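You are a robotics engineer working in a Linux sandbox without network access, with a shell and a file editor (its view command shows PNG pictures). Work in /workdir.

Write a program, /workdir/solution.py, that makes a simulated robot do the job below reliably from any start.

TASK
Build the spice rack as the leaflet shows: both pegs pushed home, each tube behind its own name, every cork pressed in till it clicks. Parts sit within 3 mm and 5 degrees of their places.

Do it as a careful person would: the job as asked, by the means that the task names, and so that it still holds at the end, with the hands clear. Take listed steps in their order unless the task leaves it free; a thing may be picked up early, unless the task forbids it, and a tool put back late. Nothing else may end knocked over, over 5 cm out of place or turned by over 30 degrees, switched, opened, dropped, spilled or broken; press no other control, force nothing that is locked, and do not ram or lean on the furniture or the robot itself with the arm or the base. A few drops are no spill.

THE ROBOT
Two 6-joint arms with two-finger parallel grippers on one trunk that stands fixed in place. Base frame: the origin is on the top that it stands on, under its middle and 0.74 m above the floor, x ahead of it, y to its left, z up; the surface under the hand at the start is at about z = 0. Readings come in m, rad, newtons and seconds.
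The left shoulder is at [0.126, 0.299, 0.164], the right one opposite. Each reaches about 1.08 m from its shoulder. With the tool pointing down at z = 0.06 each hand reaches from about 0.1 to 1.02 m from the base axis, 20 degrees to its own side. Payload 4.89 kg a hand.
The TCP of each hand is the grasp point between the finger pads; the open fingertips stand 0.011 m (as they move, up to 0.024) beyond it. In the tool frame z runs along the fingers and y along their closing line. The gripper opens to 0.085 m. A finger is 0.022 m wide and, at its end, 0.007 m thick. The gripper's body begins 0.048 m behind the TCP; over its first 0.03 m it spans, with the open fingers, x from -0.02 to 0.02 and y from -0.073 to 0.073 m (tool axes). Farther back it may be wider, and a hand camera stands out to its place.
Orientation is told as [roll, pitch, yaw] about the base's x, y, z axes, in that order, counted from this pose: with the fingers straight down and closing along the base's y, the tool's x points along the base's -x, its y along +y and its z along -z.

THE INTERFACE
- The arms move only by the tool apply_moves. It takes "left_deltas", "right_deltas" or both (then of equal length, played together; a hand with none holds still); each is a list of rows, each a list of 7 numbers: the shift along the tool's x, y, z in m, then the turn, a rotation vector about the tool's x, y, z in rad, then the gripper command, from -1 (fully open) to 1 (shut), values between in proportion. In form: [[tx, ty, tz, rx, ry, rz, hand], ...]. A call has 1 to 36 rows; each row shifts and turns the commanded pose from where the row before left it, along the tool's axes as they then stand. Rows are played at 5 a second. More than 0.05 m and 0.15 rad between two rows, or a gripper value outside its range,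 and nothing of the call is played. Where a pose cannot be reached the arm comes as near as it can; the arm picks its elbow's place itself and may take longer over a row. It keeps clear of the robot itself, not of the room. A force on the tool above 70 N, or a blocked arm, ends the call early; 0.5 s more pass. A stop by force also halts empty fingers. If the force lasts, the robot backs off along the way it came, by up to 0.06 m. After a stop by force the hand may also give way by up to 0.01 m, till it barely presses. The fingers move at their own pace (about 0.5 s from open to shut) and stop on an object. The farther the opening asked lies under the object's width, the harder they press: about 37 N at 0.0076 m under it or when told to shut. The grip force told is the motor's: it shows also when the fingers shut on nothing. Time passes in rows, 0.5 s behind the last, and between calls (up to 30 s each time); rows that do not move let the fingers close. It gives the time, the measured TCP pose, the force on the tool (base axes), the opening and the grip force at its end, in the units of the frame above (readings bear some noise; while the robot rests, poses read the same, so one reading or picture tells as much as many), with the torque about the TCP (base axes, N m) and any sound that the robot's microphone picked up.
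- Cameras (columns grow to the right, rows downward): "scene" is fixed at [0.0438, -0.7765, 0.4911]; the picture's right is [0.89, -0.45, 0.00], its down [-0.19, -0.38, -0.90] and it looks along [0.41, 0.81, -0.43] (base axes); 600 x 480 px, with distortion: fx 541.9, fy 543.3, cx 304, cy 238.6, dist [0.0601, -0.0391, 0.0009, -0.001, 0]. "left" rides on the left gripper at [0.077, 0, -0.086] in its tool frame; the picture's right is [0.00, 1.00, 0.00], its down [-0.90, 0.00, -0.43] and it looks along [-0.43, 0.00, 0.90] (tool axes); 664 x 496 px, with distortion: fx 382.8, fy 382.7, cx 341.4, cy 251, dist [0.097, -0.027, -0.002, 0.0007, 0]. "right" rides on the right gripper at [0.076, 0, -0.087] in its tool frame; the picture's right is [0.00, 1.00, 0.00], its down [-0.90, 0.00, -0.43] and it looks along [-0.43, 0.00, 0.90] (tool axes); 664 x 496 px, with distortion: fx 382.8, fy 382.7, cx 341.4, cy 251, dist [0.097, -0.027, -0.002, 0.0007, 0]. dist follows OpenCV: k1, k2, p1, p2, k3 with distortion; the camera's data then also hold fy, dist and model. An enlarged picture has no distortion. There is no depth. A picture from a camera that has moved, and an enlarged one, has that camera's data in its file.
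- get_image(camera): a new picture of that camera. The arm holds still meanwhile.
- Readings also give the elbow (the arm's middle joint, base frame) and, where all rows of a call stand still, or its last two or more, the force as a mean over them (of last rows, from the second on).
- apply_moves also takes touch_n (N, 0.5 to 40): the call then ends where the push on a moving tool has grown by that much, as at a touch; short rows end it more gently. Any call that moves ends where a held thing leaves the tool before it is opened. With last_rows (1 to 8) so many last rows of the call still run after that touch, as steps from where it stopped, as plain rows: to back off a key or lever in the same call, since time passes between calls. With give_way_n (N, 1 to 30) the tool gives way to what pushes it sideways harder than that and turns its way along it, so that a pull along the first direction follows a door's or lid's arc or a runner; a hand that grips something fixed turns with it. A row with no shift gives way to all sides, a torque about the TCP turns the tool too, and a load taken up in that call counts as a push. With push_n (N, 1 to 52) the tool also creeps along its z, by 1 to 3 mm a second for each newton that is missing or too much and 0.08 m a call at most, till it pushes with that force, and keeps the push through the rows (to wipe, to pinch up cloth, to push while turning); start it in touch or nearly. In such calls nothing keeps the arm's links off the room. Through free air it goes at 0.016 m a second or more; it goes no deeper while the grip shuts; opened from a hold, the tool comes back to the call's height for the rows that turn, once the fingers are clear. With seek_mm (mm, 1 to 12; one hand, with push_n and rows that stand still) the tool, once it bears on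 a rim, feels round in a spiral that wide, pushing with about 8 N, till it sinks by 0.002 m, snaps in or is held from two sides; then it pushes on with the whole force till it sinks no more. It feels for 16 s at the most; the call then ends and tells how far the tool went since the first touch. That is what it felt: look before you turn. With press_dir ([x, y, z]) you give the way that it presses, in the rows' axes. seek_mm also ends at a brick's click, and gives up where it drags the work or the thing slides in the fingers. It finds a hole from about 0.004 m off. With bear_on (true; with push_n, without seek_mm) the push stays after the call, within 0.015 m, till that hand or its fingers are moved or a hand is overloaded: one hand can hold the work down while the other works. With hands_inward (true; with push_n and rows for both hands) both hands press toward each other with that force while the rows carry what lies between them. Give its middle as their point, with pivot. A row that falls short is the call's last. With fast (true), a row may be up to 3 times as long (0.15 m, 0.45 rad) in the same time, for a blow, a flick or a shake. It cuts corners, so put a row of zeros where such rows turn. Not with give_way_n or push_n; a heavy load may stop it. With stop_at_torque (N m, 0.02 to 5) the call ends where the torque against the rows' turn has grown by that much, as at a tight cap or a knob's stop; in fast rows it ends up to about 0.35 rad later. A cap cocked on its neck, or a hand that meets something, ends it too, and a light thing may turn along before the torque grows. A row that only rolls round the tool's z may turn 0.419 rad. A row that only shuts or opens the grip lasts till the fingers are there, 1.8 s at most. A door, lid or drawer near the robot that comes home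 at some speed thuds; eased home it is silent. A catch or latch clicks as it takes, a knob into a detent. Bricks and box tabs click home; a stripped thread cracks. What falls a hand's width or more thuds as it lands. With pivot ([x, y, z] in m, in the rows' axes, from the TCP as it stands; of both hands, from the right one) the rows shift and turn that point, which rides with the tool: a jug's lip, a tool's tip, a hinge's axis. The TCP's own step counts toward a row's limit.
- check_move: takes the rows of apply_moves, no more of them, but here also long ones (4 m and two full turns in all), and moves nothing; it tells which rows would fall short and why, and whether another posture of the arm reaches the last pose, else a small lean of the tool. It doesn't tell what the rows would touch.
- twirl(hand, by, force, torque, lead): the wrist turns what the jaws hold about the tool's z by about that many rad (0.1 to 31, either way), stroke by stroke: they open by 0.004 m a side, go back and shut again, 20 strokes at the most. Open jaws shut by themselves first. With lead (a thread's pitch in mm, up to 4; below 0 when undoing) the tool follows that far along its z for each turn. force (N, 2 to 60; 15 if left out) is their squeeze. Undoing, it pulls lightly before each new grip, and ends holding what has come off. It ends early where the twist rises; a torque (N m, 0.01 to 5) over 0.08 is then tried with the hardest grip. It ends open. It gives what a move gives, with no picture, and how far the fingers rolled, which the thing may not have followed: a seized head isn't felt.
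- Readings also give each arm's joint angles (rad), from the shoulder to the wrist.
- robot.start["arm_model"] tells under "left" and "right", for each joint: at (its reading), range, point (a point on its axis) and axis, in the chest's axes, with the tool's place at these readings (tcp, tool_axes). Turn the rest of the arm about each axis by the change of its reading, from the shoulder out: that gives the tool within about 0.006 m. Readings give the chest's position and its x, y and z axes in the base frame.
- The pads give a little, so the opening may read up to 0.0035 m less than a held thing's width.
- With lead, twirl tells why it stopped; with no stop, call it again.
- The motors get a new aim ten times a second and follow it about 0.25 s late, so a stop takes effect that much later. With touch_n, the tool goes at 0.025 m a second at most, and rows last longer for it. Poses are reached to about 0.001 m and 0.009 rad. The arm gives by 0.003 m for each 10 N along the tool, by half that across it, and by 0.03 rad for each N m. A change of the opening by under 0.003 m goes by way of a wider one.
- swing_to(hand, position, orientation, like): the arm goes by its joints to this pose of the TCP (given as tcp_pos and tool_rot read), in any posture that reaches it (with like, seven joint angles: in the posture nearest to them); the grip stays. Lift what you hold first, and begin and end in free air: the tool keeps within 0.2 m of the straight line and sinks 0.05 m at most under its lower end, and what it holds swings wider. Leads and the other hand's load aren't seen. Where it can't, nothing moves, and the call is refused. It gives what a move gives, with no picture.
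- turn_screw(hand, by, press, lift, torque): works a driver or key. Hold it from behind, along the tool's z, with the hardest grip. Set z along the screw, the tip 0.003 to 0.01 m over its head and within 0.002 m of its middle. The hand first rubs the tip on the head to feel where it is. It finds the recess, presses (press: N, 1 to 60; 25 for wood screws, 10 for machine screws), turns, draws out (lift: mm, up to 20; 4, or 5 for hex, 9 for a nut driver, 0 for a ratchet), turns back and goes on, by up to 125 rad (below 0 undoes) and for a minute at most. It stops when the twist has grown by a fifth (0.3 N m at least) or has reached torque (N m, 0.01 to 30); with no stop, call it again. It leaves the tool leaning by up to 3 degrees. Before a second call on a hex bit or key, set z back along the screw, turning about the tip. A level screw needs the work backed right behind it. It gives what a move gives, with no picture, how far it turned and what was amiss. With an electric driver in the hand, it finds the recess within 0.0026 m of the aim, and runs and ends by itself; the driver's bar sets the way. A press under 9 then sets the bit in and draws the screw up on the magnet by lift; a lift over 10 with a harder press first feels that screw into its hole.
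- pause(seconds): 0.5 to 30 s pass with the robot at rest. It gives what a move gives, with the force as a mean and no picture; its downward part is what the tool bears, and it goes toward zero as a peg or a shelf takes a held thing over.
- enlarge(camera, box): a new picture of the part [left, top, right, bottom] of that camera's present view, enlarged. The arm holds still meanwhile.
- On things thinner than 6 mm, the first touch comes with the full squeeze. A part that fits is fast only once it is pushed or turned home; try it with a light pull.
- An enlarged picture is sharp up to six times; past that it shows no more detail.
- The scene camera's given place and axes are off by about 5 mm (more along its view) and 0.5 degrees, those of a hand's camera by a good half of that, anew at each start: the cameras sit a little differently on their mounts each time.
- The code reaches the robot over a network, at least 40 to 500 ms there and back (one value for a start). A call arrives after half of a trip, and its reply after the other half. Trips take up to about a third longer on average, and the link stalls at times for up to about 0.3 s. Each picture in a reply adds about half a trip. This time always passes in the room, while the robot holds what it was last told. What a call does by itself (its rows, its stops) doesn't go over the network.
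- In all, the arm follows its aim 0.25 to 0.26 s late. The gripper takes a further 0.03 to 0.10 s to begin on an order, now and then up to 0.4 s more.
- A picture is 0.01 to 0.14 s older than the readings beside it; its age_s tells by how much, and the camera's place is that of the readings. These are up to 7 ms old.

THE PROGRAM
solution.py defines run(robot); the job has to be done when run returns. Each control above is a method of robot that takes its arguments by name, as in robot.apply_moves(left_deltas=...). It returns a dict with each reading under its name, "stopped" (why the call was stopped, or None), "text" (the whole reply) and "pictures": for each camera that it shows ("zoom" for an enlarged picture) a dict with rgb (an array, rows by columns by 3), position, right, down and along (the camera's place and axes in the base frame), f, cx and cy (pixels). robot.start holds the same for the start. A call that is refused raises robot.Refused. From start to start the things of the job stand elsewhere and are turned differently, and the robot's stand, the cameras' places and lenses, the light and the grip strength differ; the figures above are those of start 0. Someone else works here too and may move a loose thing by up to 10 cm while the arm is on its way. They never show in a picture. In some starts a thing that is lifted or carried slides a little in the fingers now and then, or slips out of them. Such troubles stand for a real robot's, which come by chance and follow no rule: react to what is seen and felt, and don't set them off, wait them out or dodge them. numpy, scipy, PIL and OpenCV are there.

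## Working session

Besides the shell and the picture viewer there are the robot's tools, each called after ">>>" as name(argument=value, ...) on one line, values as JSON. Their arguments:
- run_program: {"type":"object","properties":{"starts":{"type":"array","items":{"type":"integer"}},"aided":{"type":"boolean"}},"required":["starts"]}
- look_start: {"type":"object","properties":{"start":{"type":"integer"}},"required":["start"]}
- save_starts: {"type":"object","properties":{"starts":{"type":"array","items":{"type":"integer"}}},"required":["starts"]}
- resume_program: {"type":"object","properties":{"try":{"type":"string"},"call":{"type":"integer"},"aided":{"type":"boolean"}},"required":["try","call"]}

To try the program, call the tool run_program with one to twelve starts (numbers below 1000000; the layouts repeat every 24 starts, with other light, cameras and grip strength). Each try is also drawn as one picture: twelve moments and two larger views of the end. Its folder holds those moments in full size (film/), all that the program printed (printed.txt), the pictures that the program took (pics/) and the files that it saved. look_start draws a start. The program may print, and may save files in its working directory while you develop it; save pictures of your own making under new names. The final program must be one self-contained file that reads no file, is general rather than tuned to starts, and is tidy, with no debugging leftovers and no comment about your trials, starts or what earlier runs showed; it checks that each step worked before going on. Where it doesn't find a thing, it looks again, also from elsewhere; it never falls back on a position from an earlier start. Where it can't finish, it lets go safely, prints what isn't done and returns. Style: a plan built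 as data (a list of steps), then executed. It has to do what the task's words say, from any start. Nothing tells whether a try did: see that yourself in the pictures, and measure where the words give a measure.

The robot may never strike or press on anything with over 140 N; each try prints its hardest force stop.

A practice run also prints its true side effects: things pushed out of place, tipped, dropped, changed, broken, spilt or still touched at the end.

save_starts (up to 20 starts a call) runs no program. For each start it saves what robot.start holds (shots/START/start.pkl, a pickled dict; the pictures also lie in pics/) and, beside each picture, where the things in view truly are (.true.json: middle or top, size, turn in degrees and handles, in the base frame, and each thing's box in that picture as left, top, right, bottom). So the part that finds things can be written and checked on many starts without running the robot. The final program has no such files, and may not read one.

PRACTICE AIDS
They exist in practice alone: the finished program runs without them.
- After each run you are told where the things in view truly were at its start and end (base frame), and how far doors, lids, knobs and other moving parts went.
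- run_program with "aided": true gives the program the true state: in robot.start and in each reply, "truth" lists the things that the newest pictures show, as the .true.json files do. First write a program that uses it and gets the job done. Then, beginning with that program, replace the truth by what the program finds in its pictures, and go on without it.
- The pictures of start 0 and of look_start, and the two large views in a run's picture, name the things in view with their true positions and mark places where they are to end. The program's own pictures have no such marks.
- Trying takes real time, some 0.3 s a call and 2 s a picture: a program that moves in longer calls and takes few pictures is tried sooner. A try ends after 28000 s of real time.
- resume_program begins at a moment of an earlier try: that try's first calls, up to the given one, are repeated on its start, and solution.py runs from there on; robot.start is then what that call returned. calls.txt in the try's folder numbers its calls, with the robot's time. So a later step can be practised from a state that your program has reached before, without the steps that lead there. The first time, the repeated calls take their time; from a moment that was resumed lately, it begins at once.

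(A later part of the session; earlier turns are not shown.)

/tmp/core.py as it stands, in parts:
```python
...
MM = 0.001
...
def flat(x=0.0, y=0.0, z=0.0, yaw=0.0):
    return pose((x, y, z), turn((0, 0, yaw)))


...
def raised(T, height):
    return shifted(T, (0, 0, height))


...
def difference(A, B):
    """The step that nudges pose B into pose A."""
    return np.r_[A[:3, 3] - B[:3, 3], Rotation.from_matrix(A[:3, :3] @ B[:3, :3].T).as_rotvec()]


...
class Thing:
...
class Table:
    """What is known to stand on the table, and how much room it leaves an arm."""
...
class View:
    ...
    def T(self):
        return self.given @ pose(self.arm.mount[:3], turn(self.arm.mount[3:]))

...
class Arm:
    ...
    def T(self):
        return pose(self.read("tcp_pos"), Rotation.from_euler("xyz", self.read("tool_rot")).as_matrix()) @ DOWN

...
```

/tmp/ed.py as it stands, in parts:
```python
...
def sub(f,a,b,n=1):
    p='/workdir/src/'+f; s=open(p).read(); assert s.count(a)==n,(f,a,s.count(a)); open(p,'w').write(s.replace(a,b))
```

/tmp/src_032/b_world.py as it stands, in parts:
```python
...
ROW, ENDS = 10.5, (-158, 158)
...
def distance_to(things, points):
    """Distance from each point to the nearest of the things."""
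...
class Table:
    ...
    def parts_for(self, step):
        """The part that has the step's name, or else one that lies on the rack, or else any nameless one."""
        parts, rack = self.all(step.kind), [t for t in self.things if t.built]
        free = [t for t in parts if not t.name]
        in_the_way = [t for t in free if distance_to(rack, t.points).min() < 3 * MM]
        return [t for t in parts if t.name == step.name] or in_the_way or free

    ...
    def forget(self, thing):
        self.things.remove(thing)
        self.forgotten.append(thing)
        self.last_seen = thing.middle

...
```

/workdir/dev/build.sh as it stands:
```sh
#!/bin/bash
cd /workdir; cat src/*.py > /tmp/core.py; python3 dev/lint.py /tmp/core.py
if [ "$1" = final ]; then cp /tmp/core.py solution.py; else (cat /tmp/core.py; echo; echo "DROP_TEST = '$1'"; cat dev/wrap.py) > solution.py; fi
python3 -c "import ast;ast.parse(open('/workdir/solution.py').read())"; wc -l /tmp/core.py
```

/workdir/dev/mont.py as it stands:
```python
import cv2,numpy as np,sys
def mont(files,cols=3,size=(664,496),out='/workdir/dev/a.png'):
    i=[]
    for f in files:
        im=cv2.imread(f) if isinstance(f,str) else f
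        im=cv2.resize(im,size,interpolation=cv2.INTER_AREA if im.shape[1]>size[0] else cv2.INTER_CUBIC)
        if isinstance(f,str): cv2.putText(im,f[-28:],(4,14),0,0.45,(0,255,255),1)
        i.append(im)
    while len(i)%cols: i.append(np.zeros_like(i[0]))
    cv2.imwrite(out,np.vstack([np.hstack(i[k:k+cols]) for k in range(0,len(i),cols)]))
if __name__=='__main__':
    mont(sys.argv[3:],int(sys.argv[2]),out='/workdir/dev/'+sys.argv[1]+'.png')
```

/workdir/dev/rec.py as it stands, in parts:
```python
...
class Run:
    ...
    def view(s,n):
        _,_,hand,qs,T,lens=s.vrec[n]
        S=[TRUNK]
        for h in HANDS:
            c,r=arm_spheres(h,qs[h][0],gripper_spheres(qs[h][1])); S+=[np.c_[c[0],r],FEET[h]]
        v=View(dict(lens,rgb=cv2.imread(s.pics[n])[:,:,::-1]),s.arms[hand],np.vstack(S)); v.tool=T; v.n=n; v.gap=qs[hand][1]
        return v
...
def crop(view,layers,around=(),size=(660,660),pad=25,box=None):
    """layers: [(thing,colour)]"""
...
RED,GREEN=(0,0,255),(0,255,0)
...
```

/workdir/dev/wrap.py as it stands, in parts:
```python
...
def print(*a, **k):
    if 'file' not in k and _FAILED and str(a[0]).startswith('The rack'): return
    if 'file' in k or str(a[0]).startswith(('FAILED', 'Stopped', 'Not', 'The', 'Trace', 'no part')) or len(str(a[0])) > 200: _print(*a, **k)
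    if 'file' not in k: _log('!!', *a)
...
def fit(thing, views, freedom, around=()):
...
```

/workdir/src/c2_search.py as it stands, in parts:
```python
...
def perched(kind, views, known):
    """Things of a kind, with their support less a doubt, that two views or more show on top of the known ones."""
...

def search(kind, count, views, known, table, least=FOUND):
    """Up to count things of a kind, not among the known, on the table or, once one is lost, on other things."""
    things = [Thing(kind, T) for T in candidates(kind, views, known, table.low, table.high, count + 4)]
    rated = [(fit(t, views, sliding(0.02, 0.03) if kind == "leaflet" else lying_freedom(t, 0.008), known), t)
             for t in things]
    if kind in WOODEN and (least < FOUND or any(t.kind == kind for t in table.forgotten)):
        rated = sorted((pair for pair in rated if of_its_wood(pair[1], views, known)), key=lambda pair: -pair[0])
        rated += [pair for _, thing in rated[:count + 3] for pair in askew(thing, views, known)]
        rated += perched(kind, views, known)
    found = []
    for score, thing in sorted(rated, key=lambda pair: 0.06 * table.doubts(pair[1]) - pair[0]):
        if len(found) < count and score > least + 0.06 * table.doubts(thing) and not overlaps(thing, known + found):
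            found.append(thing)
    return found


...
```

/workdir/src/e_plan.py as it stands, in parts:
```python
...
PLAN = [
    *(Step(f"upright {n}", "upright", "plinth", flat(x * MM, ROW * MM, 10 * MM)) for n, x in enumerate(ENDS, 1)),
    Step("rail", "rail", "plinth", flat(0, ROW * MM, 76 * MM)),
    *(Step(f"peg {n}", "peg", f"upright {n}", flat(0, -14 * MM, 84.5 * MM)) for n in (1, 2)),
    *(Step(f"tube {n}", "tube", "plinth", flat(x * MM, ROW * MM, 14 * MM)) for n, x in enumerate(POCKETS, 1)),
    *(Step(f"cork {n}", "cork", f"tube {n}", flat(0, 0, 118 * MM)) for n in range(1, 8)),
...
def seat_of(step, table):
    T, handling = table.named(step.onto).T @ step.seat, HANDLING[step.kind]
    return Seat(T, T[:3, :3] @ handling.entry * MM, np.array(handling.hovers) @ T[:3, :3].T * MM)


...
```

```bash
cd /workdir; cat src/a_geom.py; cat dev/wrap.py; cat dev/sum.py
```

```text
"""Builds the spice rack of the leaflet with two arms and their hand cameras.

The table is surveyed, the hand cameras are calibrated on the plinth, and then the steps of
PLAN are carried out. Each step measures its part anew, plans its moves against a model of
the table, and is checked by touch and by sight before the next one begins.
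Lengths are in metres; a pose is a 4 x 4 matrix in the base frame.
"""
import re
from collections import Counter
from contextlib import suppress
from dataclasses import dataclass, field, replace
from functools import cache, cached_property
from itertools import product

import cv2
import numpy as np
from scipy.ndimage import gaussian_filter1d
from scipy.optimize import linear_sum_assignment
from scipy.spatial.distance import cdist
from scipy.spatial.transform import Rotation

MM = 0.001
HANDS = ("right", "left")


class Trouble(Exception):
    """A step did not go as meant; it may be tried again."""


class NoWay(Trouble):
    """An arm has no way to a pose, and has not moved."""


# ---------------------------------------------------------------- poses

def pose(position=(0, 0, 0), rotation=None):
    T = np.eye(4)
    T[:3, 3] = position
    if rotation is not None:
        T[:3, :3] = rotation
    return T


def turn(vector):
    return Rotation.from_rotvec(vector).as_matrix()


def flat(x=0.0, y=0.0, z=0.0, yaw=0.0):
    return pose((x, y, z), turn((0, 0, yaw)))


def nudged(T, step):
    """T shifted by step[:3] and turned about its own origin by step[3:], in base axes."""
    return pose(T[:3, 3] + step[:3], turn(step[3:]) @ T[:3, :3])


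def shifted(T, shift):
    return pose(T[:3, 3] + shift, T[:3, :3])


def raised(T, height):
    return shifted(T, (0, 0, height))


def backed(tool, distance):
    return tool @ pose((0, 0, -distance))


def difference(A, B):
    """The step that nudges pose B into pose A."""
    return np.r_[A[:3, 3] - B[:3, 3], Rotation.from_matrix(A[:3, :3] @ B[:3, :3].T).as_rotvec()]


def place(T, points):
    return np.asarray(points) @ T[:3, :3].T + T[:3, 3]


def heading(T):
    return np.arctan2(T[1, 0], T[0, 0])


def norm(v):
    return np.linalg.norm(v, axis=-1)


inv = np.linalg.inv
UP = np.array([0.0, 0.0, 1.0])
DOWN = pose(rotation=np.diag([-1.0, 1.0, -1.0]))


# ---------------------------------------------------------------- the robot's own shape

SHOULDER = np.array([0.06, -0.42, 0.164])
MIRROR = {"right": np.ones(3), "left": np.array([1.0, -1.0, 1.0])}
JOINT_LOW = np.array([-2.9, -1.6, 0.3, -1.1, 0.5, -2.98])
JOINT_HIGH = np.array([2.9, 1.9, 2.8, 4.7, 2.65, 2.98])
PARKED = np.array([1.4, -0.15, 0.6, 0.45, np.pi / 2, 1.4])
HOME = np.array([0.35, -0.25, 0.3])  # a point well within the right arm's reach
OPEN = 0.085


def lawful(q):
    return ((q > JOINT_LOW) & (q < JOINT_HIGH)).all(axis=1)


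def forward(hand, q):
    """Tool poses for rows of joint angles, and the links as (from, to, radius, spheres)."""
    q1, q2, q3, q4, q5, q6 = np.atleast_2d(q).T[:, :, None]
    out = np.hstack([np.cos(q1), np.sin(q1), 0 * q1])
    side = np.cross(UP, out)
    upper = np.sin(q2) * out + np.cos(q2) * UP
    fore = np.sin(q2 + q3) * out + np.cos(q2 + q3) * UP
    wrist = np.cos(q2 + q3 - q4) * out - np.sin(q2 + q3 - q4) * UP
    z = np.cross(side, wrist) * np.sin(q5) + side * np.cos(q5)
    x = -wrist * np.cos(q6) - np.cross(z, wrist) * np.sin(q6)
    base = SHOULDER + 0 * out
    elbow = base + 0.425 * upper + 0.007 * side
    first = elbow + 0.392 * fore
    second = first + 0.127 * side
    third = second + 0.1 * wrist
    links = [(base + 0.04 * side, base + 0.165 * side, 0.069, 4),
             (base + 0.138 * side + 0.05 * upper, base + 0.138 * side + 0.4 * upper, 0.052, 9),
             (elbow + 0.02 * side, elbow + 0.14 * side, 0.056, 4),
             (elbow + 0.04 * fore, first, 0.041, 10),
             (first - 0.02 * side, second, 0.042, 5),
             (second + 0.04 * wrist, third + 0.01 * wrist, 0.042, 3),
             (third - 0.02 * z, third + 0.06 * z, 0.042, 3)]
    m = MIRROR[hand]
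    T = np.tile(np.eye(4), (len(q1), 1, 1))
    T[:, :3, :3] = np.stack([x, np.cross(z, x), z], axis=2) * m * m[:, None]
    T[:, :3, 3] = (third + 0.242 * z) * m
    return T, [(a * m, b * m, radius, count) for a, b, radius, count in links]


def inverse(hand, poses):
    """Joint angles, elbow up, for tool poses; a row is NaN where the arm does not reach."""
    T, m = np.reshape(poses, (-1, 4, 4)), MIRROR[hand]
    x, z = T[:, :3, 0] * m, T[:, :3, 2] * m
    d = T[:, :3, 3] * m - 0.242 * z - SHOULDER
    with np.errstate(invalid="ignore"):
        q1 = np.arctan2(d[:, 1], d[:, 0]) - np.arcsin(0.134 / np.hypot(d[:, 0], d[:, 1]))
        out = np.stack([np.cos(q1), np.sin(q1), 0 * q1], axis=1)
        pitch = np.arctan2(-(z * out).sum(1), -z[:, 2])
        wrist = np.cos(pitch)[:, None] * out - np.sin(pitch)[:, None] * UP
        d = d - 0.1 * wrist
        far, high = (d * out).sum(1), d[:, 2]
        q3 = np.arccos((far ** 2 + high ** 2 - 0.425 ** 2 - 0.392 ** 2) / (2 * 0.425 * 0.392))
        q2 = np.arctan2(far, high) - np.arctan2(0.392 * np.sin(q3), 0.425 + 0.392 * np.cos(q3))
        q5 = np.arccos((z * np.cross(UP, out)).sum(1))
    q6 = np.arctan2(-(x * np.cross(z, wrist)).sum(1), -(x * wrist).sum(1))
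    return np.stack([q1, q2, q3, q2 + q3 - pitch, q5, q6], axis=1)


def fingertip(gap):
    """How far the fingertips stand beyond the TCP at this opening."""
    return 0.024 - 0.0572 * (1 - np.sqrt(1 - ((gap / 2 - 0.005) / 0.0572) ** 2))


def gripper_spheres(gap):
    """Rows of x, y, z and radius in the tool frame: body, camera and fingers."""
    half, tip = gap / 2 / MM, fingertip(gap) / MM
    balls = [(0, 0, -150, 42), (0, 0, -120, 43), (0, 0, -88, 41), (-38, 0, -100, 24),
             (50, 0, -118, 24), (81, 0, -98, 32)]
    for s in (-1, 1):
        balls += [(0, s * 48, -72, 22), (0, s * (34 + half / 2), -52, 18), (0, s * (half + 6), tip - 19, 6)]
        for x in (-7, 0, 7):
            balls += [(x, s * (half + 4), tip - back, 4.3) for back in (4, 11, 18, 25)]
        for x in (-6, 6):
            balls += [(x, s * (half + 8), tip - 33, 8), (x, s * (half + 17), tip - 49, 13)]
    return np.array(balls) * MM


def arm_spheres(hand, q, riders):
    """Centres (poses, spheres, 3) and radii of the arm's links, then of what rides on the tool."""
    T, links = forward(hand, q)
    centres = [np.linspace(a, b, count, axis=1) for a, b, _, count in links]
    radii = [np.full(count, radius) for _, _, radius, count in links]
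    centres.append(np.einsum("nij,kj->nki", T[:, :3, :3], riders[:, :3]) + T[:, None, :3, 3])
    return np.concatenate(centres, axis=1), np.concatenate(radii + [riders[:, 3]])


def column(start, end, radius, count):
    return np.c_[np.linspace(start, end, count), np.full(count, radius)]


UPPER_ARM, WRIST = 13, 27  # where, among the spheres, the one ends and the other begins
TRUNK = np.vstack([column((0, 0, 0.08), (-0.13, 0, 0.9), 0.026, 30),
                   column((-0.07, 0, 0.05), (0.02, 0, 0.05), 0.05, 4),
                   column((0, 0, 0.01), (-0.12, 0, 0.93), 0.055, 2)])
FEET = {hand: column((0.06, -0.42 * m[1], 0.02), (0.06, -0.42 * m[1], 0.185), 0.064, 6)
        for hand, m in MIRROR.items()}


# ================= dev logging (not part of the final program)
import pickle as _pk, time as _tm, traceback as _tb, sys as _sys
np.set_printoptions(precision=1, suppress=True, linewidth=200)
_L = open('log.txt', 'w'); _REC = []; _N = [0]; _CELL = [None]
def _log(*a): print(*a, file=_L, flush=True)
_print = print
def print(*a, **k):
    if 'file' not in k and _FAILED and str(a[0]).startswith('The rack'): return
    if 'file' in k or str(a[0]).startswith(('FAILED', 'Stopped', 'Not', 'The', 'Trace', 'no part')) or len(str(a[0])) > 200: _print(*a, **k)
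    if 'file' not in k: _log('!!', *a)
_look0 = Arm.look
def _look(self):
    v = _look0(self); v.n = _N[0]; _N[0] += 1
    v.call = _CALLS[0]; _REC.append(('view', v.n, self.hand, {a.hand: (a.q, float(a.read('finger_gap'))) for a in self.cell.arms}, self.T, {k: x for k, x in v.lens.items() if k != 'rgb'})); return v
Arm.look = _look
_fit0 = fit
def fit(thing, views, freedom, around=()):
    T0 = thing.T; who = _sys._getframe(1).f_code.co_name; s = _fit0(thing, views, freedom, around)
    if who == '<listcomp>': who = _sys._getframe(2).f_code.co_name
    if who not in ("askew", 'perched', 'search', 'calibrate', 'tubes_in', 'best_resting', 'cork_on'):
        d = difference(thing.T, T0); d[:3] = thing.middle - Thing(thing.kind, T0).middle
        R = views[0].arm.T[:3, :3] if views else np.eye(3); d = np.r_[d[:3] @ R, d[3:] @ R]
        _log(f'   fit {who} {thing.kind} v{[v.n for v in views] if len(views) < 4 else len(views)} s={s:.2f} d={d * 1e3}')
        _REC.append(('fit', who, thing.kind, T0, thing.T, [v.n for v in views], {v.arm.hand: v.arm.mount for v in views}, np.array(freedom), [(t.kind, t.T) for t in around if t is not thing], s))
    return s
_call0 = Cell.call
_CALLS = [0]; _YAW = {}
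def _call(self, control, **k):
    r = _call0(self, control, **k); _CALLS[0] += 1
    for t in r.get('truth') or []:
        if 'tube' in t['name']:
            now = (t['yaw'], t.get('tilt'), round(t['centre'][2], 2))
            if _YAW.get(t['name'], (None,))[0] != now[0]: _log(f"   yaw {_CALLS[0]} {control} {t['name']} {now} {t['centre'][:2]}")
            _YAW[t['name']] = now
    if control == 'check_move' and 'every row' not in r['text']: _log(f"   check {_CALLS[0]} {r['text'][-170:]}")
    if control != 'apply_moves': return r
    h = next(iter(k))[:-7]
    ex = [l for l in r['text'].split('\n') if not l.startswith(('time_s', 'left_', 'right_', 'chest', 'left joints', 'right joints', 'truth', 'stops so far', 'hardest press')) and l.strip()]
    if ex or r['stopped'] or 'touch_n' in k or norm(np.array(r[h + '_ft_force'])) > 3:
        _log(f"   call {_CALLS[0]} t={r['time_s']:.0f} {h} {_sys._getframe(3).f_code.co_name} F={np.array(r[h + '_ft_force'])} gap={r[h + '_finger_gap']}", *[e[:110] for e in ex], *([r[h + '_tcp_pos'], r[h + '_joint angles']] if 'leant' in r['text'] or 'limit' in r['text'] else []))
    return r
Cell.call = _call
def _wrap(cls, name, say):
    f = getattr(cls, name)
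    def g(self, *a, **k):
        r = None
        try:
            r = f(self, *a, **k); return r
        finally:
            _log(say(self, r, *a))
    setattr(cls, name, g)
_wrap(Cell, 'lead_in', lambda s, r, arm, *a: f'   short {r if r is None else round(r * 1e3, 1)}')
_wrap(Cell, 'take_stock', lambda s, r, *v: f'stock {dict(Counter(t.kind for t in s.table.things))} {s.table.low * 1e3} {s.table.high * 1e3}')
_wrap(Cell, 'stands_out', lambda s, r, *a: f'   out {r if r is None else round(r * 1e3, 1)}')
_wrap(Cell, 'push_home', lambda s, r, *a: f'   pushed {r}')
_mh0 = Cell.measure_hold
def _mh(self, arm, view):
    h = arm.hold; k = arm.load.kind; m = Thing(k, h).middle; _mh0(self, arm, view); d = difference(arm.hold, h); d[:3] = Thing(k, arm.hold).middle - m
    _log(f'   HOLD {k} v{view.n} {d * 1e3}')
Cell.measure_hold = _mh
_pick0 = Cell.pick
def _pick(self, g):
    _log(f"pick {g.thing.kind} {g.thing.name} at {g.thing.middle * 1e3} {g.arm.hand} cost {g.cost:.1f} lean {np.degrees(np.arccos(np.clip(-g.hold[2, 2], -1, 1))):.0f} call {_CALLS[0]}"); _pick0(self, g)
Cell.pick = _pick
_build0 = Cell.carry_out
def _build(self, st):
    _CELL[0] = self
    _REC.append(('state', st.name, _CALLS[0], [(t.kind, t.T, t.name, t.built) for t in self.table.things], {a.hand: a.mount for a in self.arms}, self.table.low, self.table.high, self.colours))
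    _log(f"== {st.name} call {_CALLS[0]} t={self.reply['time_s']:.0f}"); return _build0(self, st)
Cell.carry_out = _build
_wrap(Arm, 'mean_force', lambda s, r: f'   rim F={r}')
_wrap(Cell, 'draw_out', lambda s, r, t: f'pick-drag {t.kind} {t.middle * 1e3}')
_wrap(Cell, 'fallen_in', lambda s, r, *a: f'   fallen_in {[(t.built, t.middle * 1e3, round(t.T[2, 2], 2)) for t in r or []]}')
_DROPS = []; _FAILED = []
if DROP_TEST:
    _rows0 = Arm.rows
    def _rows(self, poses):
        k = _rows0(self, poses); f = _sys._getframe(1)
        if self.load and _DROPS and _STEP[0] in _DROPS and f.f_code.co_name == 'play' and _sys._getframe(3).f_code.co_name == 'travel' and len(poses) > 8:
            _DROPS.remove(_STEP[0]); rows = k[self.hand + '_deltas']; i = int(_RNG.integers(2, min(len(rows), 30) - 1))
            g = 1 - 2 * (float(self.read('finger_gap')) + 0.012) / OPEN
            rows[:] = rows[:i] + [r[:6] + [g] for r in rows[i:i + 2]] + [[0] * 6 + [g]] + [[0] * 6 + [1]] * 3
            print(f'INJECT {_STEP[0]} row {i}/{len(poses)} at', (poses[i][:3, 3] * 1e3).round())
        return k
    Arm.rows = _rows
    _STEP = [None]; _co = Cell.carry_out
    def _co2(self, st):
        global _RNG
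        if _STEP[0] is None:
            _RNG = np.random.default_rng(int(self.robot.start['pictures']['scene']['rgb'].sum()))
            _DROPS.extend([f'upright {_RNG.integers(1, 3)}', f'peg {_RNG.integers(1, 3)}', *(f'cork {n}' for n in _RNG.choice(7, 2, replace=False) + 1)])
            if DROP_TEST == 'early': _DROPS[:] = ['upright 1', 'upright 2', 'peg 1', 'peg 2']
            if DROP_TEST == 'rail': _DROPS[:] = ['rail', 'rail']
        if DROP_TEST == 'rail' and st.kind in ('peg', 'tube', 'cork'): return True
        if DROP_TEST == 'early' and st.kind in ('tube', 'cork'): return True
        _STEP[0] = st.name
        if self.table.named(st.onto) is None or not self.table.named(st.onto).built: return True
        try: ok = _co(self, st)
        except LookupError as e: print(e); ok = False
        if not ok: print('FAILED', st.name); _FAILED.append(st.name)
        return ok or st.kind not in ('upright', 'rail')
    Cell.carry_out = _co2
_run0 = run
def run(robot):
    t0 = _tm.time()
    try: _run0(robot)
    except Exception: print(_tb.format_exc()[-900:])
    _print(f'real {_tm.time() - t0:.0f}s cpu {_tm.process_time():.0f}s calls {_CALLS[0]} pics {_N[0]}')
    _pk.dump(_REC, open('rec.pkl', 'wb'))
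import sys,re,glob
def summ(f,full):
    out=[];cur=None
    for l in open(f):
        l=l.strip()
        if l.startswith('=='): cur=[l.split(' call')[0][3:]+'@'+l.split('call ')[1].split()[0]]; out.append(cur); continue
        if cur is None: continue
        if l.startswith('pick-drag'): cur.append('DRAG')
        elif l.startswith('pick'): m=re.search(r'\] (\w)\w+ cost (\S+) lean (\d+)',l); cur.append(m[1].upper()+(f'/{m[3]}' if m[3]!='0' else ''))
        elif l.startswith('HOLD'):
            d=[float(x) for x in re.findall(r'-?\d+\.\d*',l.split('[')[1])]
            if max(map(abs,d[:3]))>2 or max(map(abs,d[3:]))>25: cur.append(f'HOLD{l.split()[2]}{d}')
        elif l.startswith('rim'): cur.append('rim')
        elif l.startswith('short'): cur.append('s'+l.split()[1])
        elif l.startswith('out'): cur.append('o'+l.split()[1])
        elif l.startswith('pushed'): cur.append('P'+l.split()[1][0])
        elif l.startswith('!!'): cur.append('!'+l.split(': ',1)[-1][:40])
        elif l.startswith('check'): cur.append('chk')
        elif l.startswith('call'):
            F=[float(x) for x in re.findall(r'-?\d+\.\d*',l.split('F=')[1].split(']')[0])]; n=sum(x*x for x in F)**.5
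            if 'heard' in l: cur.append(l.split('heard: ')[1].split()[0][:5])
            if n>15: cur.append(f'F{n:.0f}')
    print('#',f.split('/')[-2],' | '.join(' '.join(c) for c in out if full or any(x[0] in '!HF' or x=='chk' or x=='PF' or (x[0]=='P' and not c[0].startswith('peg')) or x[:2] in('R/','L/') and int(x[2:])>20 for x in c[1:])))
for a in sys.argv[1:]:
    if a!='-f':
        for f in sorted(glob.glob(f'/workdir/runs/{a}*/log.txt')): summ(f,'-f' in sys.argv)
```

```bash
cd /workdir; dev/build.sh; cat dev/rec.py; grep -n -v '^   call' runs/033_start259/log.txt | cut -c1-170 | head -120
```

```text
long lines []
1799 /tmp/core.py
"""offline access to a run's recorded views and fits"""
import glob,pickle,sys,os,json
os.chdir('/workdir'); sys.path.insert(0,'/workdir/dev')
for f in sorted(glob.glob('/workdir/src/[a-f]*.py')): exec(compile(open(f).read(),f,'exec'))
from mont import mont
np.set_printoptions(precision=2,suppress=True,linewidth=170)
class A_:
    def __init__(s,h): s.hand=h; s.mount=np.zeros(6)
class Run:
    def __init__(s,name):
        s.dir=sorted(glob.glob(f'/workdir/runs/{name}*'))[0]
        s.rec=pickle.load(open(s.dir+'/rec.pkl','rb'))
        s.pics=[f for f in sorted(glob.glob(s.dir+'/pics/*.png'),key=lambda f:int(os.path.basename(f).split('_')[0])) if not os.path.basename(f).startswith('000')]
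        s.vrec={r[1]:r for r in s.rec if r[0]=='view'}
        s.fits=[r for r in s.rec if r[0]=='fit']; s.states=[r for r in s.rec if r[0]=='state']
        s.arms={h:A_(h) for h in HANDS}
        if s.states:
            for h in HANDS: s.arms[h].mount=s.states[-1][4][h]
        s.pics=s.pics[len(s.pics)-len(s.vrec):]
    def view(s,n):
        _,_,hand,qs,T,lens=s.vrec[n]
        S=[TRUNK]
        for h in HANDS:
            c,r=arm_spheres(h,qs[h][0],gripper_spheres(qs[h][1])); S+=[np.c_[c[0],r],FEET[h]]
        v=View(dict(lens,rgb=cv2.imread(s.pics[n])[:,:,::-1]),s.arms[hand],np.vstack(S)); v.tool=T; v.n=n; v.gap=qs[hand][1]
        return v
    def fits_of(s,n,who=None): return [f for f in s.fits if f[5]==[n] and (who is None or f[1]==who)]
def crop(view,layers,around=(),size=(660,660),pad=25,box=None):
    """layers: [(thing,colour)]"""
    uvs=[visible_edges(t,view,list(around))[1] for t,_ in layers]
    a=np.vstack(uvs+[view.project(layers[0][0].middle)[None]]); lo,hi=np.clip(a.min(0)-pad,0,view.size),np.clip(a.max(0)+pad,0,view.size)
    if box: lo,hi=np.array(box[:2]),np.array(box[2:])
    k=min(np.array(size)/(hi-lo)); c=(lo+hi)/2; t=np.array(size)/2-k*c
    im=cv2.warpAffine(view.rgb[:,:,::-1].astype(np.uint8),np.array([[k,0,t[0]],[0,k,t[1]]]),size,flags=cv2.INTER_CUBIC)
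    for uv,(_,col) in zip(uvs,layers):
        for u in uv*k+t: cv2.circle(im,(int(u[0]*16),int(u[1]*16)),22,col,-1,cv2.LINE_AA,4)
    cv2.putText(im,f'v{view.n}',(4,16),0,0.6,(0,255,255),1)
    return im
RED,GREEN=(0,0,255),(0,255,0)
def show(run,items,cols=3,size=(660,660)):
    ims=[]
    for n,who in items:
        v=run.view(n)
        fs=run.fits_of(n,who); groups={}
        for f in fs: groups.setdefault((f[1],f[2]),[]).append(f)
        for g in groups.values():
            f=list(max(g,key=lambda f:f[9])); f[3]=g[0][3]
            ims.append(crop(v,[(Thing(f[2],f[3]),RED),(Thing(f[2],f[4]),GREEN)],[Thing(k,T) for k,T in f[8]],size))
    mont(ims,min(cols,len(ims)),size)
if __name__=='__main__':
    show(Run(sys.argv[1]),[(int(a.split(':')[0]),(a.split(':')+[None])[1]) for a in sys.argv[2:]])
1:   yaw 1 apply_moves red pepper tube (-85.0, 0, 0.07) [0.343, 0.365]
2:   yaw 1 apply_moves oregano tube (-85.0, 0, 0.07) [0.399, 0.397]
3:   yaw 1 apply_moves turmeric tube (-85.0, 0, 0.07) [0.339, 0.419]
4:   yaw 1 apply_moves cajun tube (-85.0, 0, 0.07) [0.394, 0.451]
5:   yaw 1 apply_moves garlic tube (-85.0, 0, 0.07) [0.334, 0.472]
6:   yaw 1 apply_moves cayenne tube (-85.0, 0, 0.07) [0.348, 0.311]
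7:   yaw 1 apply_moves curry tube (-85.0, 0, 0.07) [0.404, 0.343]
8:   fit take_stock leaflet v16 s=0.93 d=[-0.  -0.  -0.  -0.   0.   0.1]
9:   fit follow_rack plinth v16 s=0.82 d=[-0.8 -0.2 -0.   0.  -0.  -2.2]
10:stock {'plinth': 1, 'leaflet': 1, 'rail': 1, 'block': 1, 'holder': 1, 'tube': 7, 'upright': 2, 'peg': 2, 'cork': 7} [  20. -546.] [740. 638.]
11:== upright 1 call 56 t=75
12:pick upright  at [ 241.7 -190.7   50.5] left cost 0.1 lean 0 call 58
13:   fit measure_part upright v[16] s=0.81 d=[ 0.7  0.4 -0.  -0.   0.  -2.9]
16:   fit measure_hold upright v[17] s=0.80 d=[ 0.3  0.6  0.  -2.6  4.   1.6]
17:   HOLD upright v17 [ 0.3  0.6  0.  -2.6  4.   1.6]
18:   fit follow_rack plinth v[17] s=0.84 d=[ 0.7  0.4  0.   0.  -0.   1.7]
19:   fit measure_seat plinth v[17] s=0.84 d=[-0. -0. -0.  0.  0. -0.]
22:   short -0.1
23:   fit follow_rack plinth v[18] s=0.82 d=[-0.1 -0.2  0.  -0.  -0.  -0.2]
24:   fit stands_out upright v[18] s=0.77 d=[ 0.   0.3 -1.2 -0.2 -4.   0. ]
25:   fit stands_out upright v[18] s=0.77 d=[ 0.1  0.3  5.8 -0.3 -3.7  0. ]
26:   out 1.2
27:== upright 2 call 76 t=135
28:pick upright  at [208.8  48.6  50.5] left cost 0.1 lean 0 call 78
29:   fit measure_part upright v[19] s=0.76 d=[ 0.4  0.   0.   0.   0.  -0.9]
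32:!! INJECT upright 2 row 12/15 at [ 312. -105.  154.]
33:!! upright 2: the upright slipped out of the fingers
34:   fit take_stock leaflet v[20, 21, 22] s=0.93 d=[ 0.2 -0.4  0.  -0.   0.   0.2]
35:   fit take_stock rail v[20, 21, 22] s=0.93 d=[ 0.1 -0.4  0.   0.1 -0.  -0.3]
36:   fit take_stock block v[20, 21, 22] s=0.91 d=[-0.3  0.2 -0.1 -1.   0.   3.9]
37:   fit take_stock peg v[20, 21, 22] s=0.62 d=[-0.1 -1.2 -0.  -1.3  0.   5.3]
38:   fit take_stock peg v[20, 21, 22] s=0.67 d=[ 0.1 -0.8  0.   0.1 -0.  -0.3]
39:   fit take_stock cork v[20, 21, 22] s=0.85 d=[-0.1 -1.  -0.   0.   0.   0. ]
40:   fit take_stock cork v[20, 21, 22] s=0.84 d=[ 0.1 -0.7  0.   0.   0.   0. ]
41:   fit take_stock cork v[20, 21, 22] s=0.80 d=[-0.1 -0.5 -0.   0.   0.   0. ]
42:   fit take_stock cork v[20, 21, 22] s=0.82 d=[ 0.4 -0.1  0.1  0.   0.   0. ]
43:   fit take_stock cork v[20, 21, 22] s=0.75 d=[ 0.4 -0.1  0.1  0.   0.   0. ]
44:   fit take_stock cork v[20, 21, 22] s=0.79 d=[ 0.  -0.4  0.   0.   0.   0. ]
45:   fit take_stock cork v[20, 21, 22] s=0.68 d=[-0.3  0.1 -0.1  0.   0.   0. ]
46:   fit follow_rack plinth v[20, 21, 22] s=0.82 d=[-0.1 -1.1 -0.  -0.2  0.   0.8]
47:stock {'plinth': 1, 'leaflet': 1, 'rail': 1, 'block': 1, 'holder': 1, 'tube': 7, 'upright': 2, 'peg': 2, 'cork': 7} [  20. -546.] [740. 638.]
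48:pick upright  at [ 312.1 -105.6   74.5] right cost 0.1 lean 0 call 100
49:   fit measure_part upright v[23] s=0.52 d=[ 2.5 -0.5  0.  -0.2  0.3 66.2]
53:!! upright 2: the upright does not come free
54:pick upright  at [ 308.9 -105.9   97.4] left cost 0.6 lean 0 call 112
55:   fit measure_part upright v[24] s=0.33 d=[  0.5  -5.1   0.   -0.5   0.2 228.4]
56:!! upright 2: the upright is not where it was
57:   fit take_stock leaflet v[25, 26, 27] s=0.94 d=[ 0.   0.1  0.   0.3  0.  -1. ]
58:   fit take_stock rail v[25, 26, 27] s=0.93 d=[ 0.1 -0.   0.  -0.1  0.   0.4]
59:   fit take_stock block v[25, 26, 27] s=0.92 d=[ 0.1 -0.2  0.   0.3 -0.  -1. ]
60:   fit take_stock peg v[25, 26, 27] s=0.61 d=[ 0.3  0.4  0.1 -0.5  0.   1.8]
61:   fit take_stock peg v[25, 26, 27] s=0.60 d=[ 0.2  0.2  0.  -0.5  0.   2. ]
62:   fit take_stock cork v[25, 26, 27] s=0.85 d=[0.6 0.3 0.2 0.  0.  0. ]
63:   fit take_stock cork v[25, 26, 27] s=0.84 d=[0.1 0.1 0.  0.  0.  0. ]
64:   fit take_stock cork v[25, 26, 27] s=0.79 d=[0.1 0.1 0.  0.  0.  0. ]
65:   fit take_stock cork v[25, 26, 27] s=0.81 d=[ 0.2 -0.   0.   0.   0.   0. ]
66:   fit take_stock cork v[25, 26, 27] s=0.72 d=[ 0.1 -0.5  0.   0.   0.   0. ]
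67:   fit take_stock cork v[25, 26, 27] s=0.79 d=[-0. -0. -0.  0.  0.  0.]
68:   fit take_stock cork v[25, 26, 27] s=0.66 d=[-0.  -0.2 -0.   0.   0.   0. ]
69:   fit follow_rack plinth v[25, 26, 27] s=0.82 d=[ 0.6  0.3  0.2 -0.8  0.   3.2]
70:stock {'plinth': 1, 'leaflet': 1, 'rail': 1, 'block': 1, 'holder': 1, 'tube': 7, 'upright': 2, 'peg': 2, 'cork': 7} [  20. -546.] [740. 638.]
71:pick upright  at [ 310.7 -106.2   74.5] right cost 0.1 lean 0 call 127
72:   fit measure_part upright v[28] s=0.48 d=[  1.    0.7   0.    0.    0.1 -19.3]
76:!! upright 2: the upright slipped out of the fingers
77:   fit take_stock leaflet v[29, 30, 31] s=0.93 d=[-0.1  0.  -0.   0.1  0.  -0.3]
78:   fit take_stock rail v[29, 30, 31] s=0.93 d=[-0.2  0.1 -0.   0.   0.  -0.1]
79:   fit take_stock block v[29, 30, 31] s=0.92 d=[-0.1  0.1 -0.   0.2  0.  -0.6]
80:   fit take_stock peg v[29, 30, 31] s=0.66 d=[-0.1  0.2 -0.  -0.  -0.   0.2]
81:   fit take_stock peg v[29, 30, 31] s=0.59 d=[-0.4 -0.1 -0.1  0.4  0.  -1.8]
82:   fit take_stock cork v[29, 30, 31] s=0.84 d=[0.1 0.2 0.  0.  0.  0. ]
83:   fit take_stock cork v[29, 30, 31] s=0.82 d=[0.2 0.1 0.  0.  0.  0. ]
84:   fit take_stock cork v[29, 30, 31] s=0.78 d=[-0.  -0.1 -0.   0.   0.   0. ]
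85:   fit take_stock cork v[29, 30, 31] s=0.83 d=[ 0.1 -0.1  0.   0.   0.   0. ]
86:   fit take_stock cork v[29, 30, 31] s=0.73 d=[-0.2  0.2 -0.   0.   0.   0. ]
87:   fit take_stock cork v[29, 30, 31] s=0.79 d=[0. 0. 0. 0. 0. 0.]
88:   fit take_stock cork v[29, 30, 31] s=0.68 d=[0.3 0.3 0.1 0.  0.  0. ]
89:   fit follow_rack plinth v[29, 30, 31] s=0.79 d=[-0.1  0.3 -0.  -0.3 -0.   1. ]
90:stock {'plinth': 1, 'leaflet': 1, 'rail': 1, 'block': 1, 'holder': 1, 'tube': 7, 'upright': 2, 'peg': 2, 'cork': 7} [  20. -546.] [740. 638.]
91:pick upright  at [289.7 108.3  46. ] right cost 3.2 lean 45 call 147
92:   fit measure_part upright v[32] s=0.27 d=[ 4.2  3.2 -4.2 -2.  -0.  -2. ]
93:!! upright 2: the upright is not where it was
94:   fit take_stock rail v[33, 34, 35] s=0.91 d=[ 0.1  1.3  0.   0.2  0.  -1. ]
95:   fit take_stock block v[33, 34, 35] s=0.88 d=[ 0.7  0.4  0.2  0.7  0.  -2.9]
96:   fit take_stock holder v[33, 34, 35] s=0.75 d=[-0.2  0.3 -0.1 -0.5  0.   1.9]
97:   fit take_stock tube v[33, 34, 35] s=0.74 d=[-1.  -0.2 -0.3  0.   0.   0. ]
98:   fit take_stock tube v[33, 34, 35] s=0.73 d=[-0.8  0.1 -0.2  0.   0.   0. ]
99:   fit take_stock tube v[33, 34, 35] s=0.85 d=[-0.4  0.  -0.1  0.   0.   0. ]
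100:   fit take_stock tube v[33, 34, 35] s=0.71 d=[-0.2  0.4 -0.1  0.   0.   0. ]
101:   fit take_stock peg v[33, 34, 35] s=0.67 d=[ 0.   1.   0.   2.1  0.  -8.3]
102:   fit take_stock peg v[33, 34, 35] s=0.64 d=[-0.1  0.9 -0.  -0.7  0.   2.6]
103:   fit take_stock cork v[33, 34, 35] s=0.76 d=[-1.1  1.2 -0.3  0.   0.   0. ]
104:   fit take_stock cork v[33, 34, 35] s=0.76 d=[-0.8  1.6 -0.2  0.   0.   0. ]
105:   fit take_stock cork v[33, 34, 35] s=0.59 d=[-0.3  2.1 -0.1  0.   0.   0. ]
106:   fit take_stock cork v[33, 34, 35] s=0.74 d=[-0.2  1.3 -0.   0.   0.   0. ]
107:   fit take_stock cork v[33, 34, 35] s=0.59 d=[-0.   0.6 -0.   0.   0.   0. ]
108:   fit follow_rack plinth v[33, 34, 35] s=0.80 d=[ 0.1  1.1  0.   0.1  0.  -0.4]
109:stock {'plinth': 1, 'leaflet': 1, 'rail': 1, 'block': 1, 'holder': 1, 'tube': 7, 'upright': 1, 'peg': 2, 'cork': 7} [  20. -546.] [740. 638.]
110:   fit follow_rack plinth v[33, 34, 35] s=0.81 d=[ 0.  -0.   0.  -0.   0.   0.1]
111:   fit stands_out upright v[33, 34, 35] s=0.12 d=[-1.9  0.3  6.2 38.9 -2.3 10.2]
112:   fit stands_out upright v[33, 34, 35] s=0.06 d=[ 0.1  0.6 -1.5  6.  18.6  1.5]
113:   out None
114:   fallen_in []
115:   fit take_stock leaflet v8 s=0.88 d=[ 0.8  0.5  0.  -0.  -0.  -4.9]
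116:   fit take_stock rail v8 s=0.90 d=[-0.5 -0.1  0.   0.   0.  -2.4]
117:   fit take_stock block v8 s=0.85 d=[-0.2  0.9  0.   0.   0.   5.4]
118:   fit take_stock holder v8 s=0.81 d=[ 0.3 -0.2  0.   0.   0.  -3.3]
119:   fit take_stock tube v8 s=0.80 d=[ 0.4 -0.1  0.   0.   0.   0. ]
120:   fit take_stock tube v8 s=0.79 d=[ 0.3 -0.2  0.   0.   0.   0. ]
121:   fit take_stock tube v8 s=0.75 d=[ 0.3 -0.1  0.   0.   0.   0. ]
122:   fit take_stock tube v8 s=0.70 d=[ 1.4 -0.7  0.   0.   0.   0. ]
123:   fit take_stock tube v8 s=0.74 d=[ 0.4 -0.9  0.   0.   0.   0. ]
124:   fit take_stock tube v8 s=0.81 d=[-0.4 -0.5  0.   0.   0.   0. ]
125:   fit take_stock tube v8 s=0.73 d=[-0.8 -0.4  0.   0.   0.   0. ]
126:   fit take_stock peg v8 s=0.50 d=[-0.3 -0.1  0.   0.   0.  -7. ]
127:   fit take_stock peg v8 s=0.58 d=[ -0.2  -0.2   0.    0.    0.  -12.4]
128:   fit take_stock cork v8 s=0.78 d=[-0.3 -0.2  0.   0.   0.   0. ]
129:   fit take_stock cork v8 s=0.83 d=[-1.4 -0.7  0.   0.   0.   0. ]
130:   fit take_stock cork v8 s=0.79 d=[-1.4 -0.5  0.   0.   0.   0. ]
131:   fit take_stock cork v8 s=0.76 d=[-1.2  0.5  0.   0.   0.   0. ]
132:   fit take_stock cork v8 s=0.66 d=[ 0.5 -0.5  0.   0.   0.   0. ]
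```

```bash
cd /workdir; cat > /tmp/t_lean.py <<'EOF'
import sys; sys.path.insert(0,'/workdir/dev')
from rec import *
def go(name, vs, stepname, si):
    r=Run(name); st=[s for s in r.states if s[1]==stepname][0]
    table=Table(); table.things=[Thing(k,T,n,b) for k,T,n,b in st[3]]
    step=next(s for s in PLAN if s.name==stepname)
    table.things=[t for t in table.things if t.kind!='upright' or t.built]
    seat=seat_of(step,table).T
    ims=[]
    for v in vs:
        views=[r.view(n) for n in v]
        part=Thing('upright',raised(seat,8*MM))
        s=fit(part,views,np.diag([0.003,0.003,0.006,0.3,0.3,0.1])[[2,3,4,0,1,5]],table.things)
        print(name,v,round(s,2),difference(part.T,seat)*1e3)
        ims+=[crop(w,[(part,GREEN)],table.things,(400,400),pad=50) for w in views[:3]]
    return ims
ims=go('033_start259',[[20,21,22],[25,26,27],[29,30,31],[33,34,35]],'upright 2',0)
mont(ims,6,(300,300))
EOF
python3 /tmp/t_lean.py; grep -n -v '^   call\|take_stock\|yaw' runs/033_start254/log.txt | cut -c1-150 | head -40
```

```text
033_start259 [20, 21, 22] 0.72 [ 0.96 -0.59  0.89 -0.73 -1.83  6.55]
033_start259 [25, 26, 27] 0.71 [-0.15 -1.27  1.17 -1.65 -3.23 -1.51]
033_start259 [29, 30, 31] 0.65 [   0.4    -0.66    8.64  122.45 -214.41    0.97]
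033_start259 [33, 34, 35] 0.66 [  -0.11    0.83   11.93  115.92 -221.38  -18.23]
9:   fit follow_rack plinth v16 s=0.84 d=[-0.6 -0.4  0.  -0.  -0.  -1.5]
10:stock {'plinth': 1, 'leaflet': 1, 'rail': 1, 'block': 1, 'holder': 1, 'tube': 7, 'upright': 2, 'peg': 2, 'cork': 7} [  20. -498.] [740. 688.]
11:== upright 1 call 56 t=74
12:pick upright  at [471.2 -27.   50.5] left cost 0.0 lean 0 call 58
13:   fit measure_part upright v[16] s=0.79 d=[ 0.6  0.1 -0.   0.  -0.   6.5]
16:!! INJECT upright 1 row 13/19 at [302. 276. 200.]
18:!! upright 1: the upright slipped out of the fingers
34:   fit follow_rack plinth v[17, 18, 19] s=0.77 d=[ 0.1  0.4  0.  -0.3 -0.   1. ]
35:stock {'plinth': 1, 'leaflet': 1, 'rail': 1, 'block': 1, 'holder': 1, 'tube': 7, 'upright': 2, 'peg': 2, 'cork': 7} [  20. -498.] [740. 688.]
36:pick upright  at [ 219.6 -125.5   50.5] left cost 0.1 lean 0 call 78
37:   fit measure_part upright v[20] s=0.82 d=[ 0.3 -1.1 -0.   0.  -0.  14.2]
40:!! upright 1: no room for the left arm at its goal
41:   fit measure_hold upright v[21] s=0.82 d=[ 0.2 -0.7  0.   2.1  1.1  0.9]
42:   HOLD upright v21 [ 0.2 -0.7  0.   2.1  1.1  0.9]
45:   short -0.0
46:pick upright  at [ 218.7 -124.9   50.5] right cost 0.7 lean 0 call 100
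47:   fit measure_part upright v[22] s=0.86 d=[-0.7 -0.3 -0.   0.  -0.  -7.9]
50:!! upright 1: no room for the right arm at its goal
51:   fit measure_hold upright v[23] s=0.81 d=[-0.1 -0.1  0.  -0.9 -3.  -1.2]
52:   HOLD upright v23 [-0.1 -0.1  0.  -0.9 -3.  -1.2]
55:   short 0.1
56:pick upright  at [ 219.1 -124.3   50.5] right cost 0.9 lean 0 call 120
57:   fit measure_part upright v[24] s=0.86 d=[-0.2 -1.2  0.   0.   0.  11. ]
60:!! upright 1: no room for the right arm at its goal
61:   fit measure_hold upright v[25] s=0.82 d=[ 0.5 -0.  -0.   0.9  0.7 -2.8]
62:   HOLD upright v25 [ 0.5 -0.  -0.   0.9  0.7 -2.8]
65:   short -0.1
66:pick upright  at [ 220.3 -124.5   50.5] left cost 1.3 lean 0 call 142
67:   fit measure_part upright v[26] s=0.84 d=[ 1.3 -0.9  0.  -0.  -0.   4.8]
70:!! upright 1: no room for the left arm at its goal
71:   fit measure_hold upright v[27] s=0.80 d=[-0.1 -1.1  0.  -3.3  1.7  1.8]
72:   HOLD upright v27 [-0.1 -1.1  0.  -3.3  1.7  1.8]
75:   short -0.1
76:pick upright  at [ 219.9 -122.9   50.5] left cost 1.5 lean 0 call 162
77:   fit measure_part upright v[28] s=0.84 d=[ 1.1  1.2 -0.  -0.  -0.  -3.5]
80:!! upright 1: no room for the left arm at its goal
81:   fit measure_hold upright v[29] s=0.81 d=[-0.1 -0.9  0.  -2.  -1.2  4.3]
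82:   HOLD upright v29 [-0.1 -0.9  0.  -2.  -1.2  4.3]
85:   short 0.1
86:pick upright  at [ 221.4 -122.3   50.5] right cost 2.1 lean 0 call 184
```

View /workdir/dev/a.png

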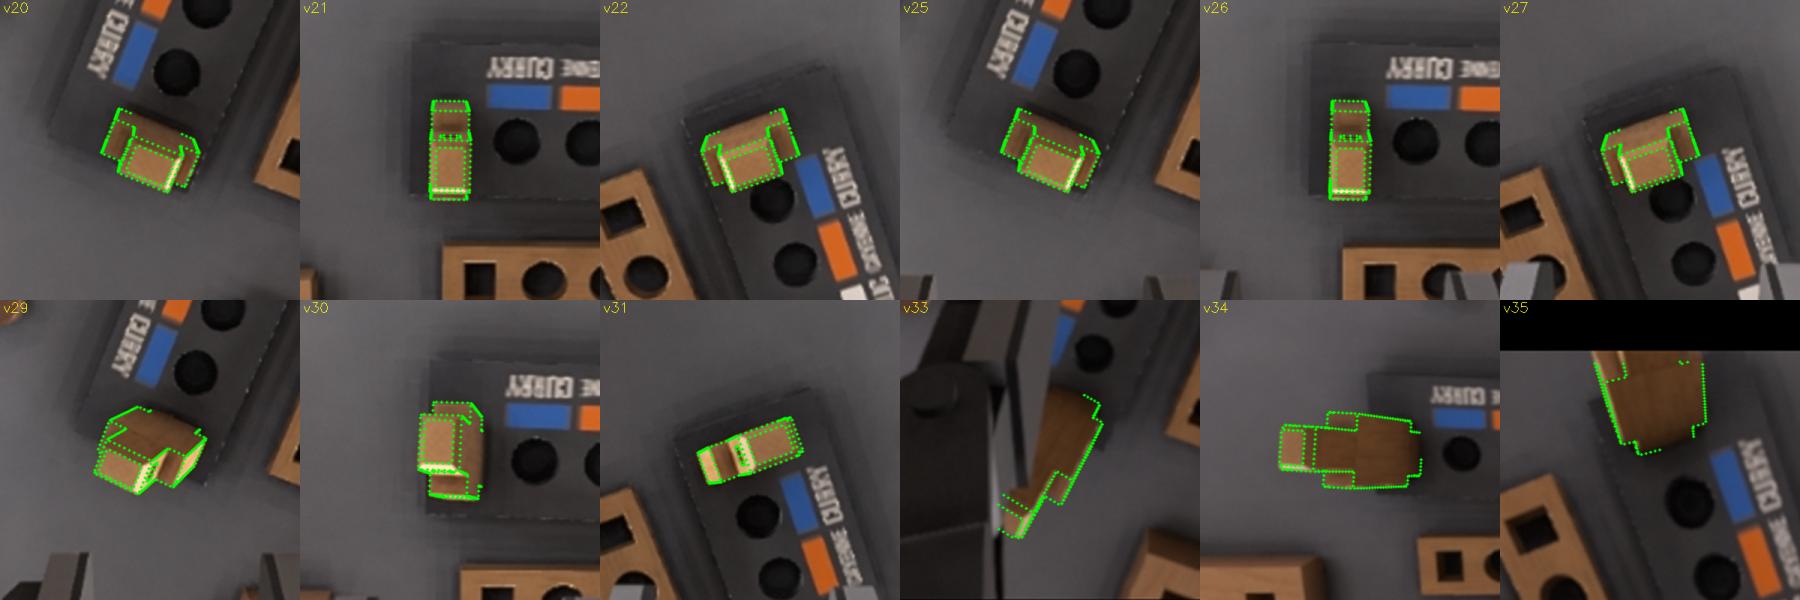

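```bash
cd /workdir; cat > /tmp/e1.py <<'EOF'
import sys; sys.path.insert(0,'/tmp')
from ed import sub
sub('b_world.py','distance_to(rack, t.points).min() < 3 * MM]','distance_to(rack, t.points).min() < 10 * MM]')
sub('b_world.py','one that lies on the rack, or','one that lies at the rack, or')
sub('c2_search.py','''def search(kind, count,''','''def in_sockets(views, known):
    """Uprights, with their support, that have fallen into a socket of the plinth or lean in its mouth."""
    freedom = np.diag([0.003, 0.003, 0.006, 0.3, 0.3, 0.1])[[2, 3, 4, 0, 1, 5]]
    for plinth, x in product([t for t in known if t.kind == "plinth"], ENDS):
        thing = Thing("upright", plinth.T @ flat(x * MM, ROW * MM, 18 * MM))
        yield fit(thing, views, freedom, known), thing


def search(kind, count,''')
sub('c2_search.py','''        rated += perched(kind, views, known)
''','''        rated += [*perched(kind, views, known), *(in_sockets(views, known) if kind == "upright" else [])]
''')
EOF
python3 /tmp/e1.py; cat > /tmp/t_lean.py <<'EOF'
import sys; sys.path.insert(0,'/workdir/dev')
from rec import *
def go(name, vs, stepname):
    r=Run(name); st=[s for s in r.states if s[1]==stepname][0]
    for v in vs:
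        table=Table(); table.things=[Thing(k,T,n,b) for k,T,n,b in st[3]]; table.low,table.high=st[5],st[6]
        step=next(s for s in PLAN if s.name==stepname)
        table.forget([t for t in table.things if t.kind=='upright' and not t.built][0])
        views=[r.view(n) for n in v]
        for s,t in in_sockets(views,table.things): print('  ',round(s,2),(distance_to(table.things, 0.85 * t.points + 0.15 * t.middle) == 0).mean())
        print(v,[(t.middle*1e3,round(t.T[2,2],3)) for t in search('upright',1,views,table.things,table)])
go('033_start259',[[20,21,22],[29,30,31],[33,34,35]],'upright 2')
go('033_start254',[[17,18,19]],'upright 1')
EOF
python3 /tmp/t_lean.py
```

```text
   0.73 1.0
   0.72 0.14285714285714285
[20, 21, 22] [(array([ 312.09, -105.62,   74.5 ]), np.float64(1.0))]
   0.72 0.6118012422360248
   0.65 0.034161490683229816
[29, 30, 31] [(array([ 301.15, -111.84,   67.61]), np.float64(0.97))]
   0.66 1.0
   0.66 0.0
[33, 34, 35] [(array([ 300.24, -109.92,   70.86]), np.float64(0.969))]
   0.01 0.055900621118012424
   0.09 0.19875776397515527
[17, 18, 19] [(array([288.66, 328.17,  26.44]), np.float64(-0.405))]
```

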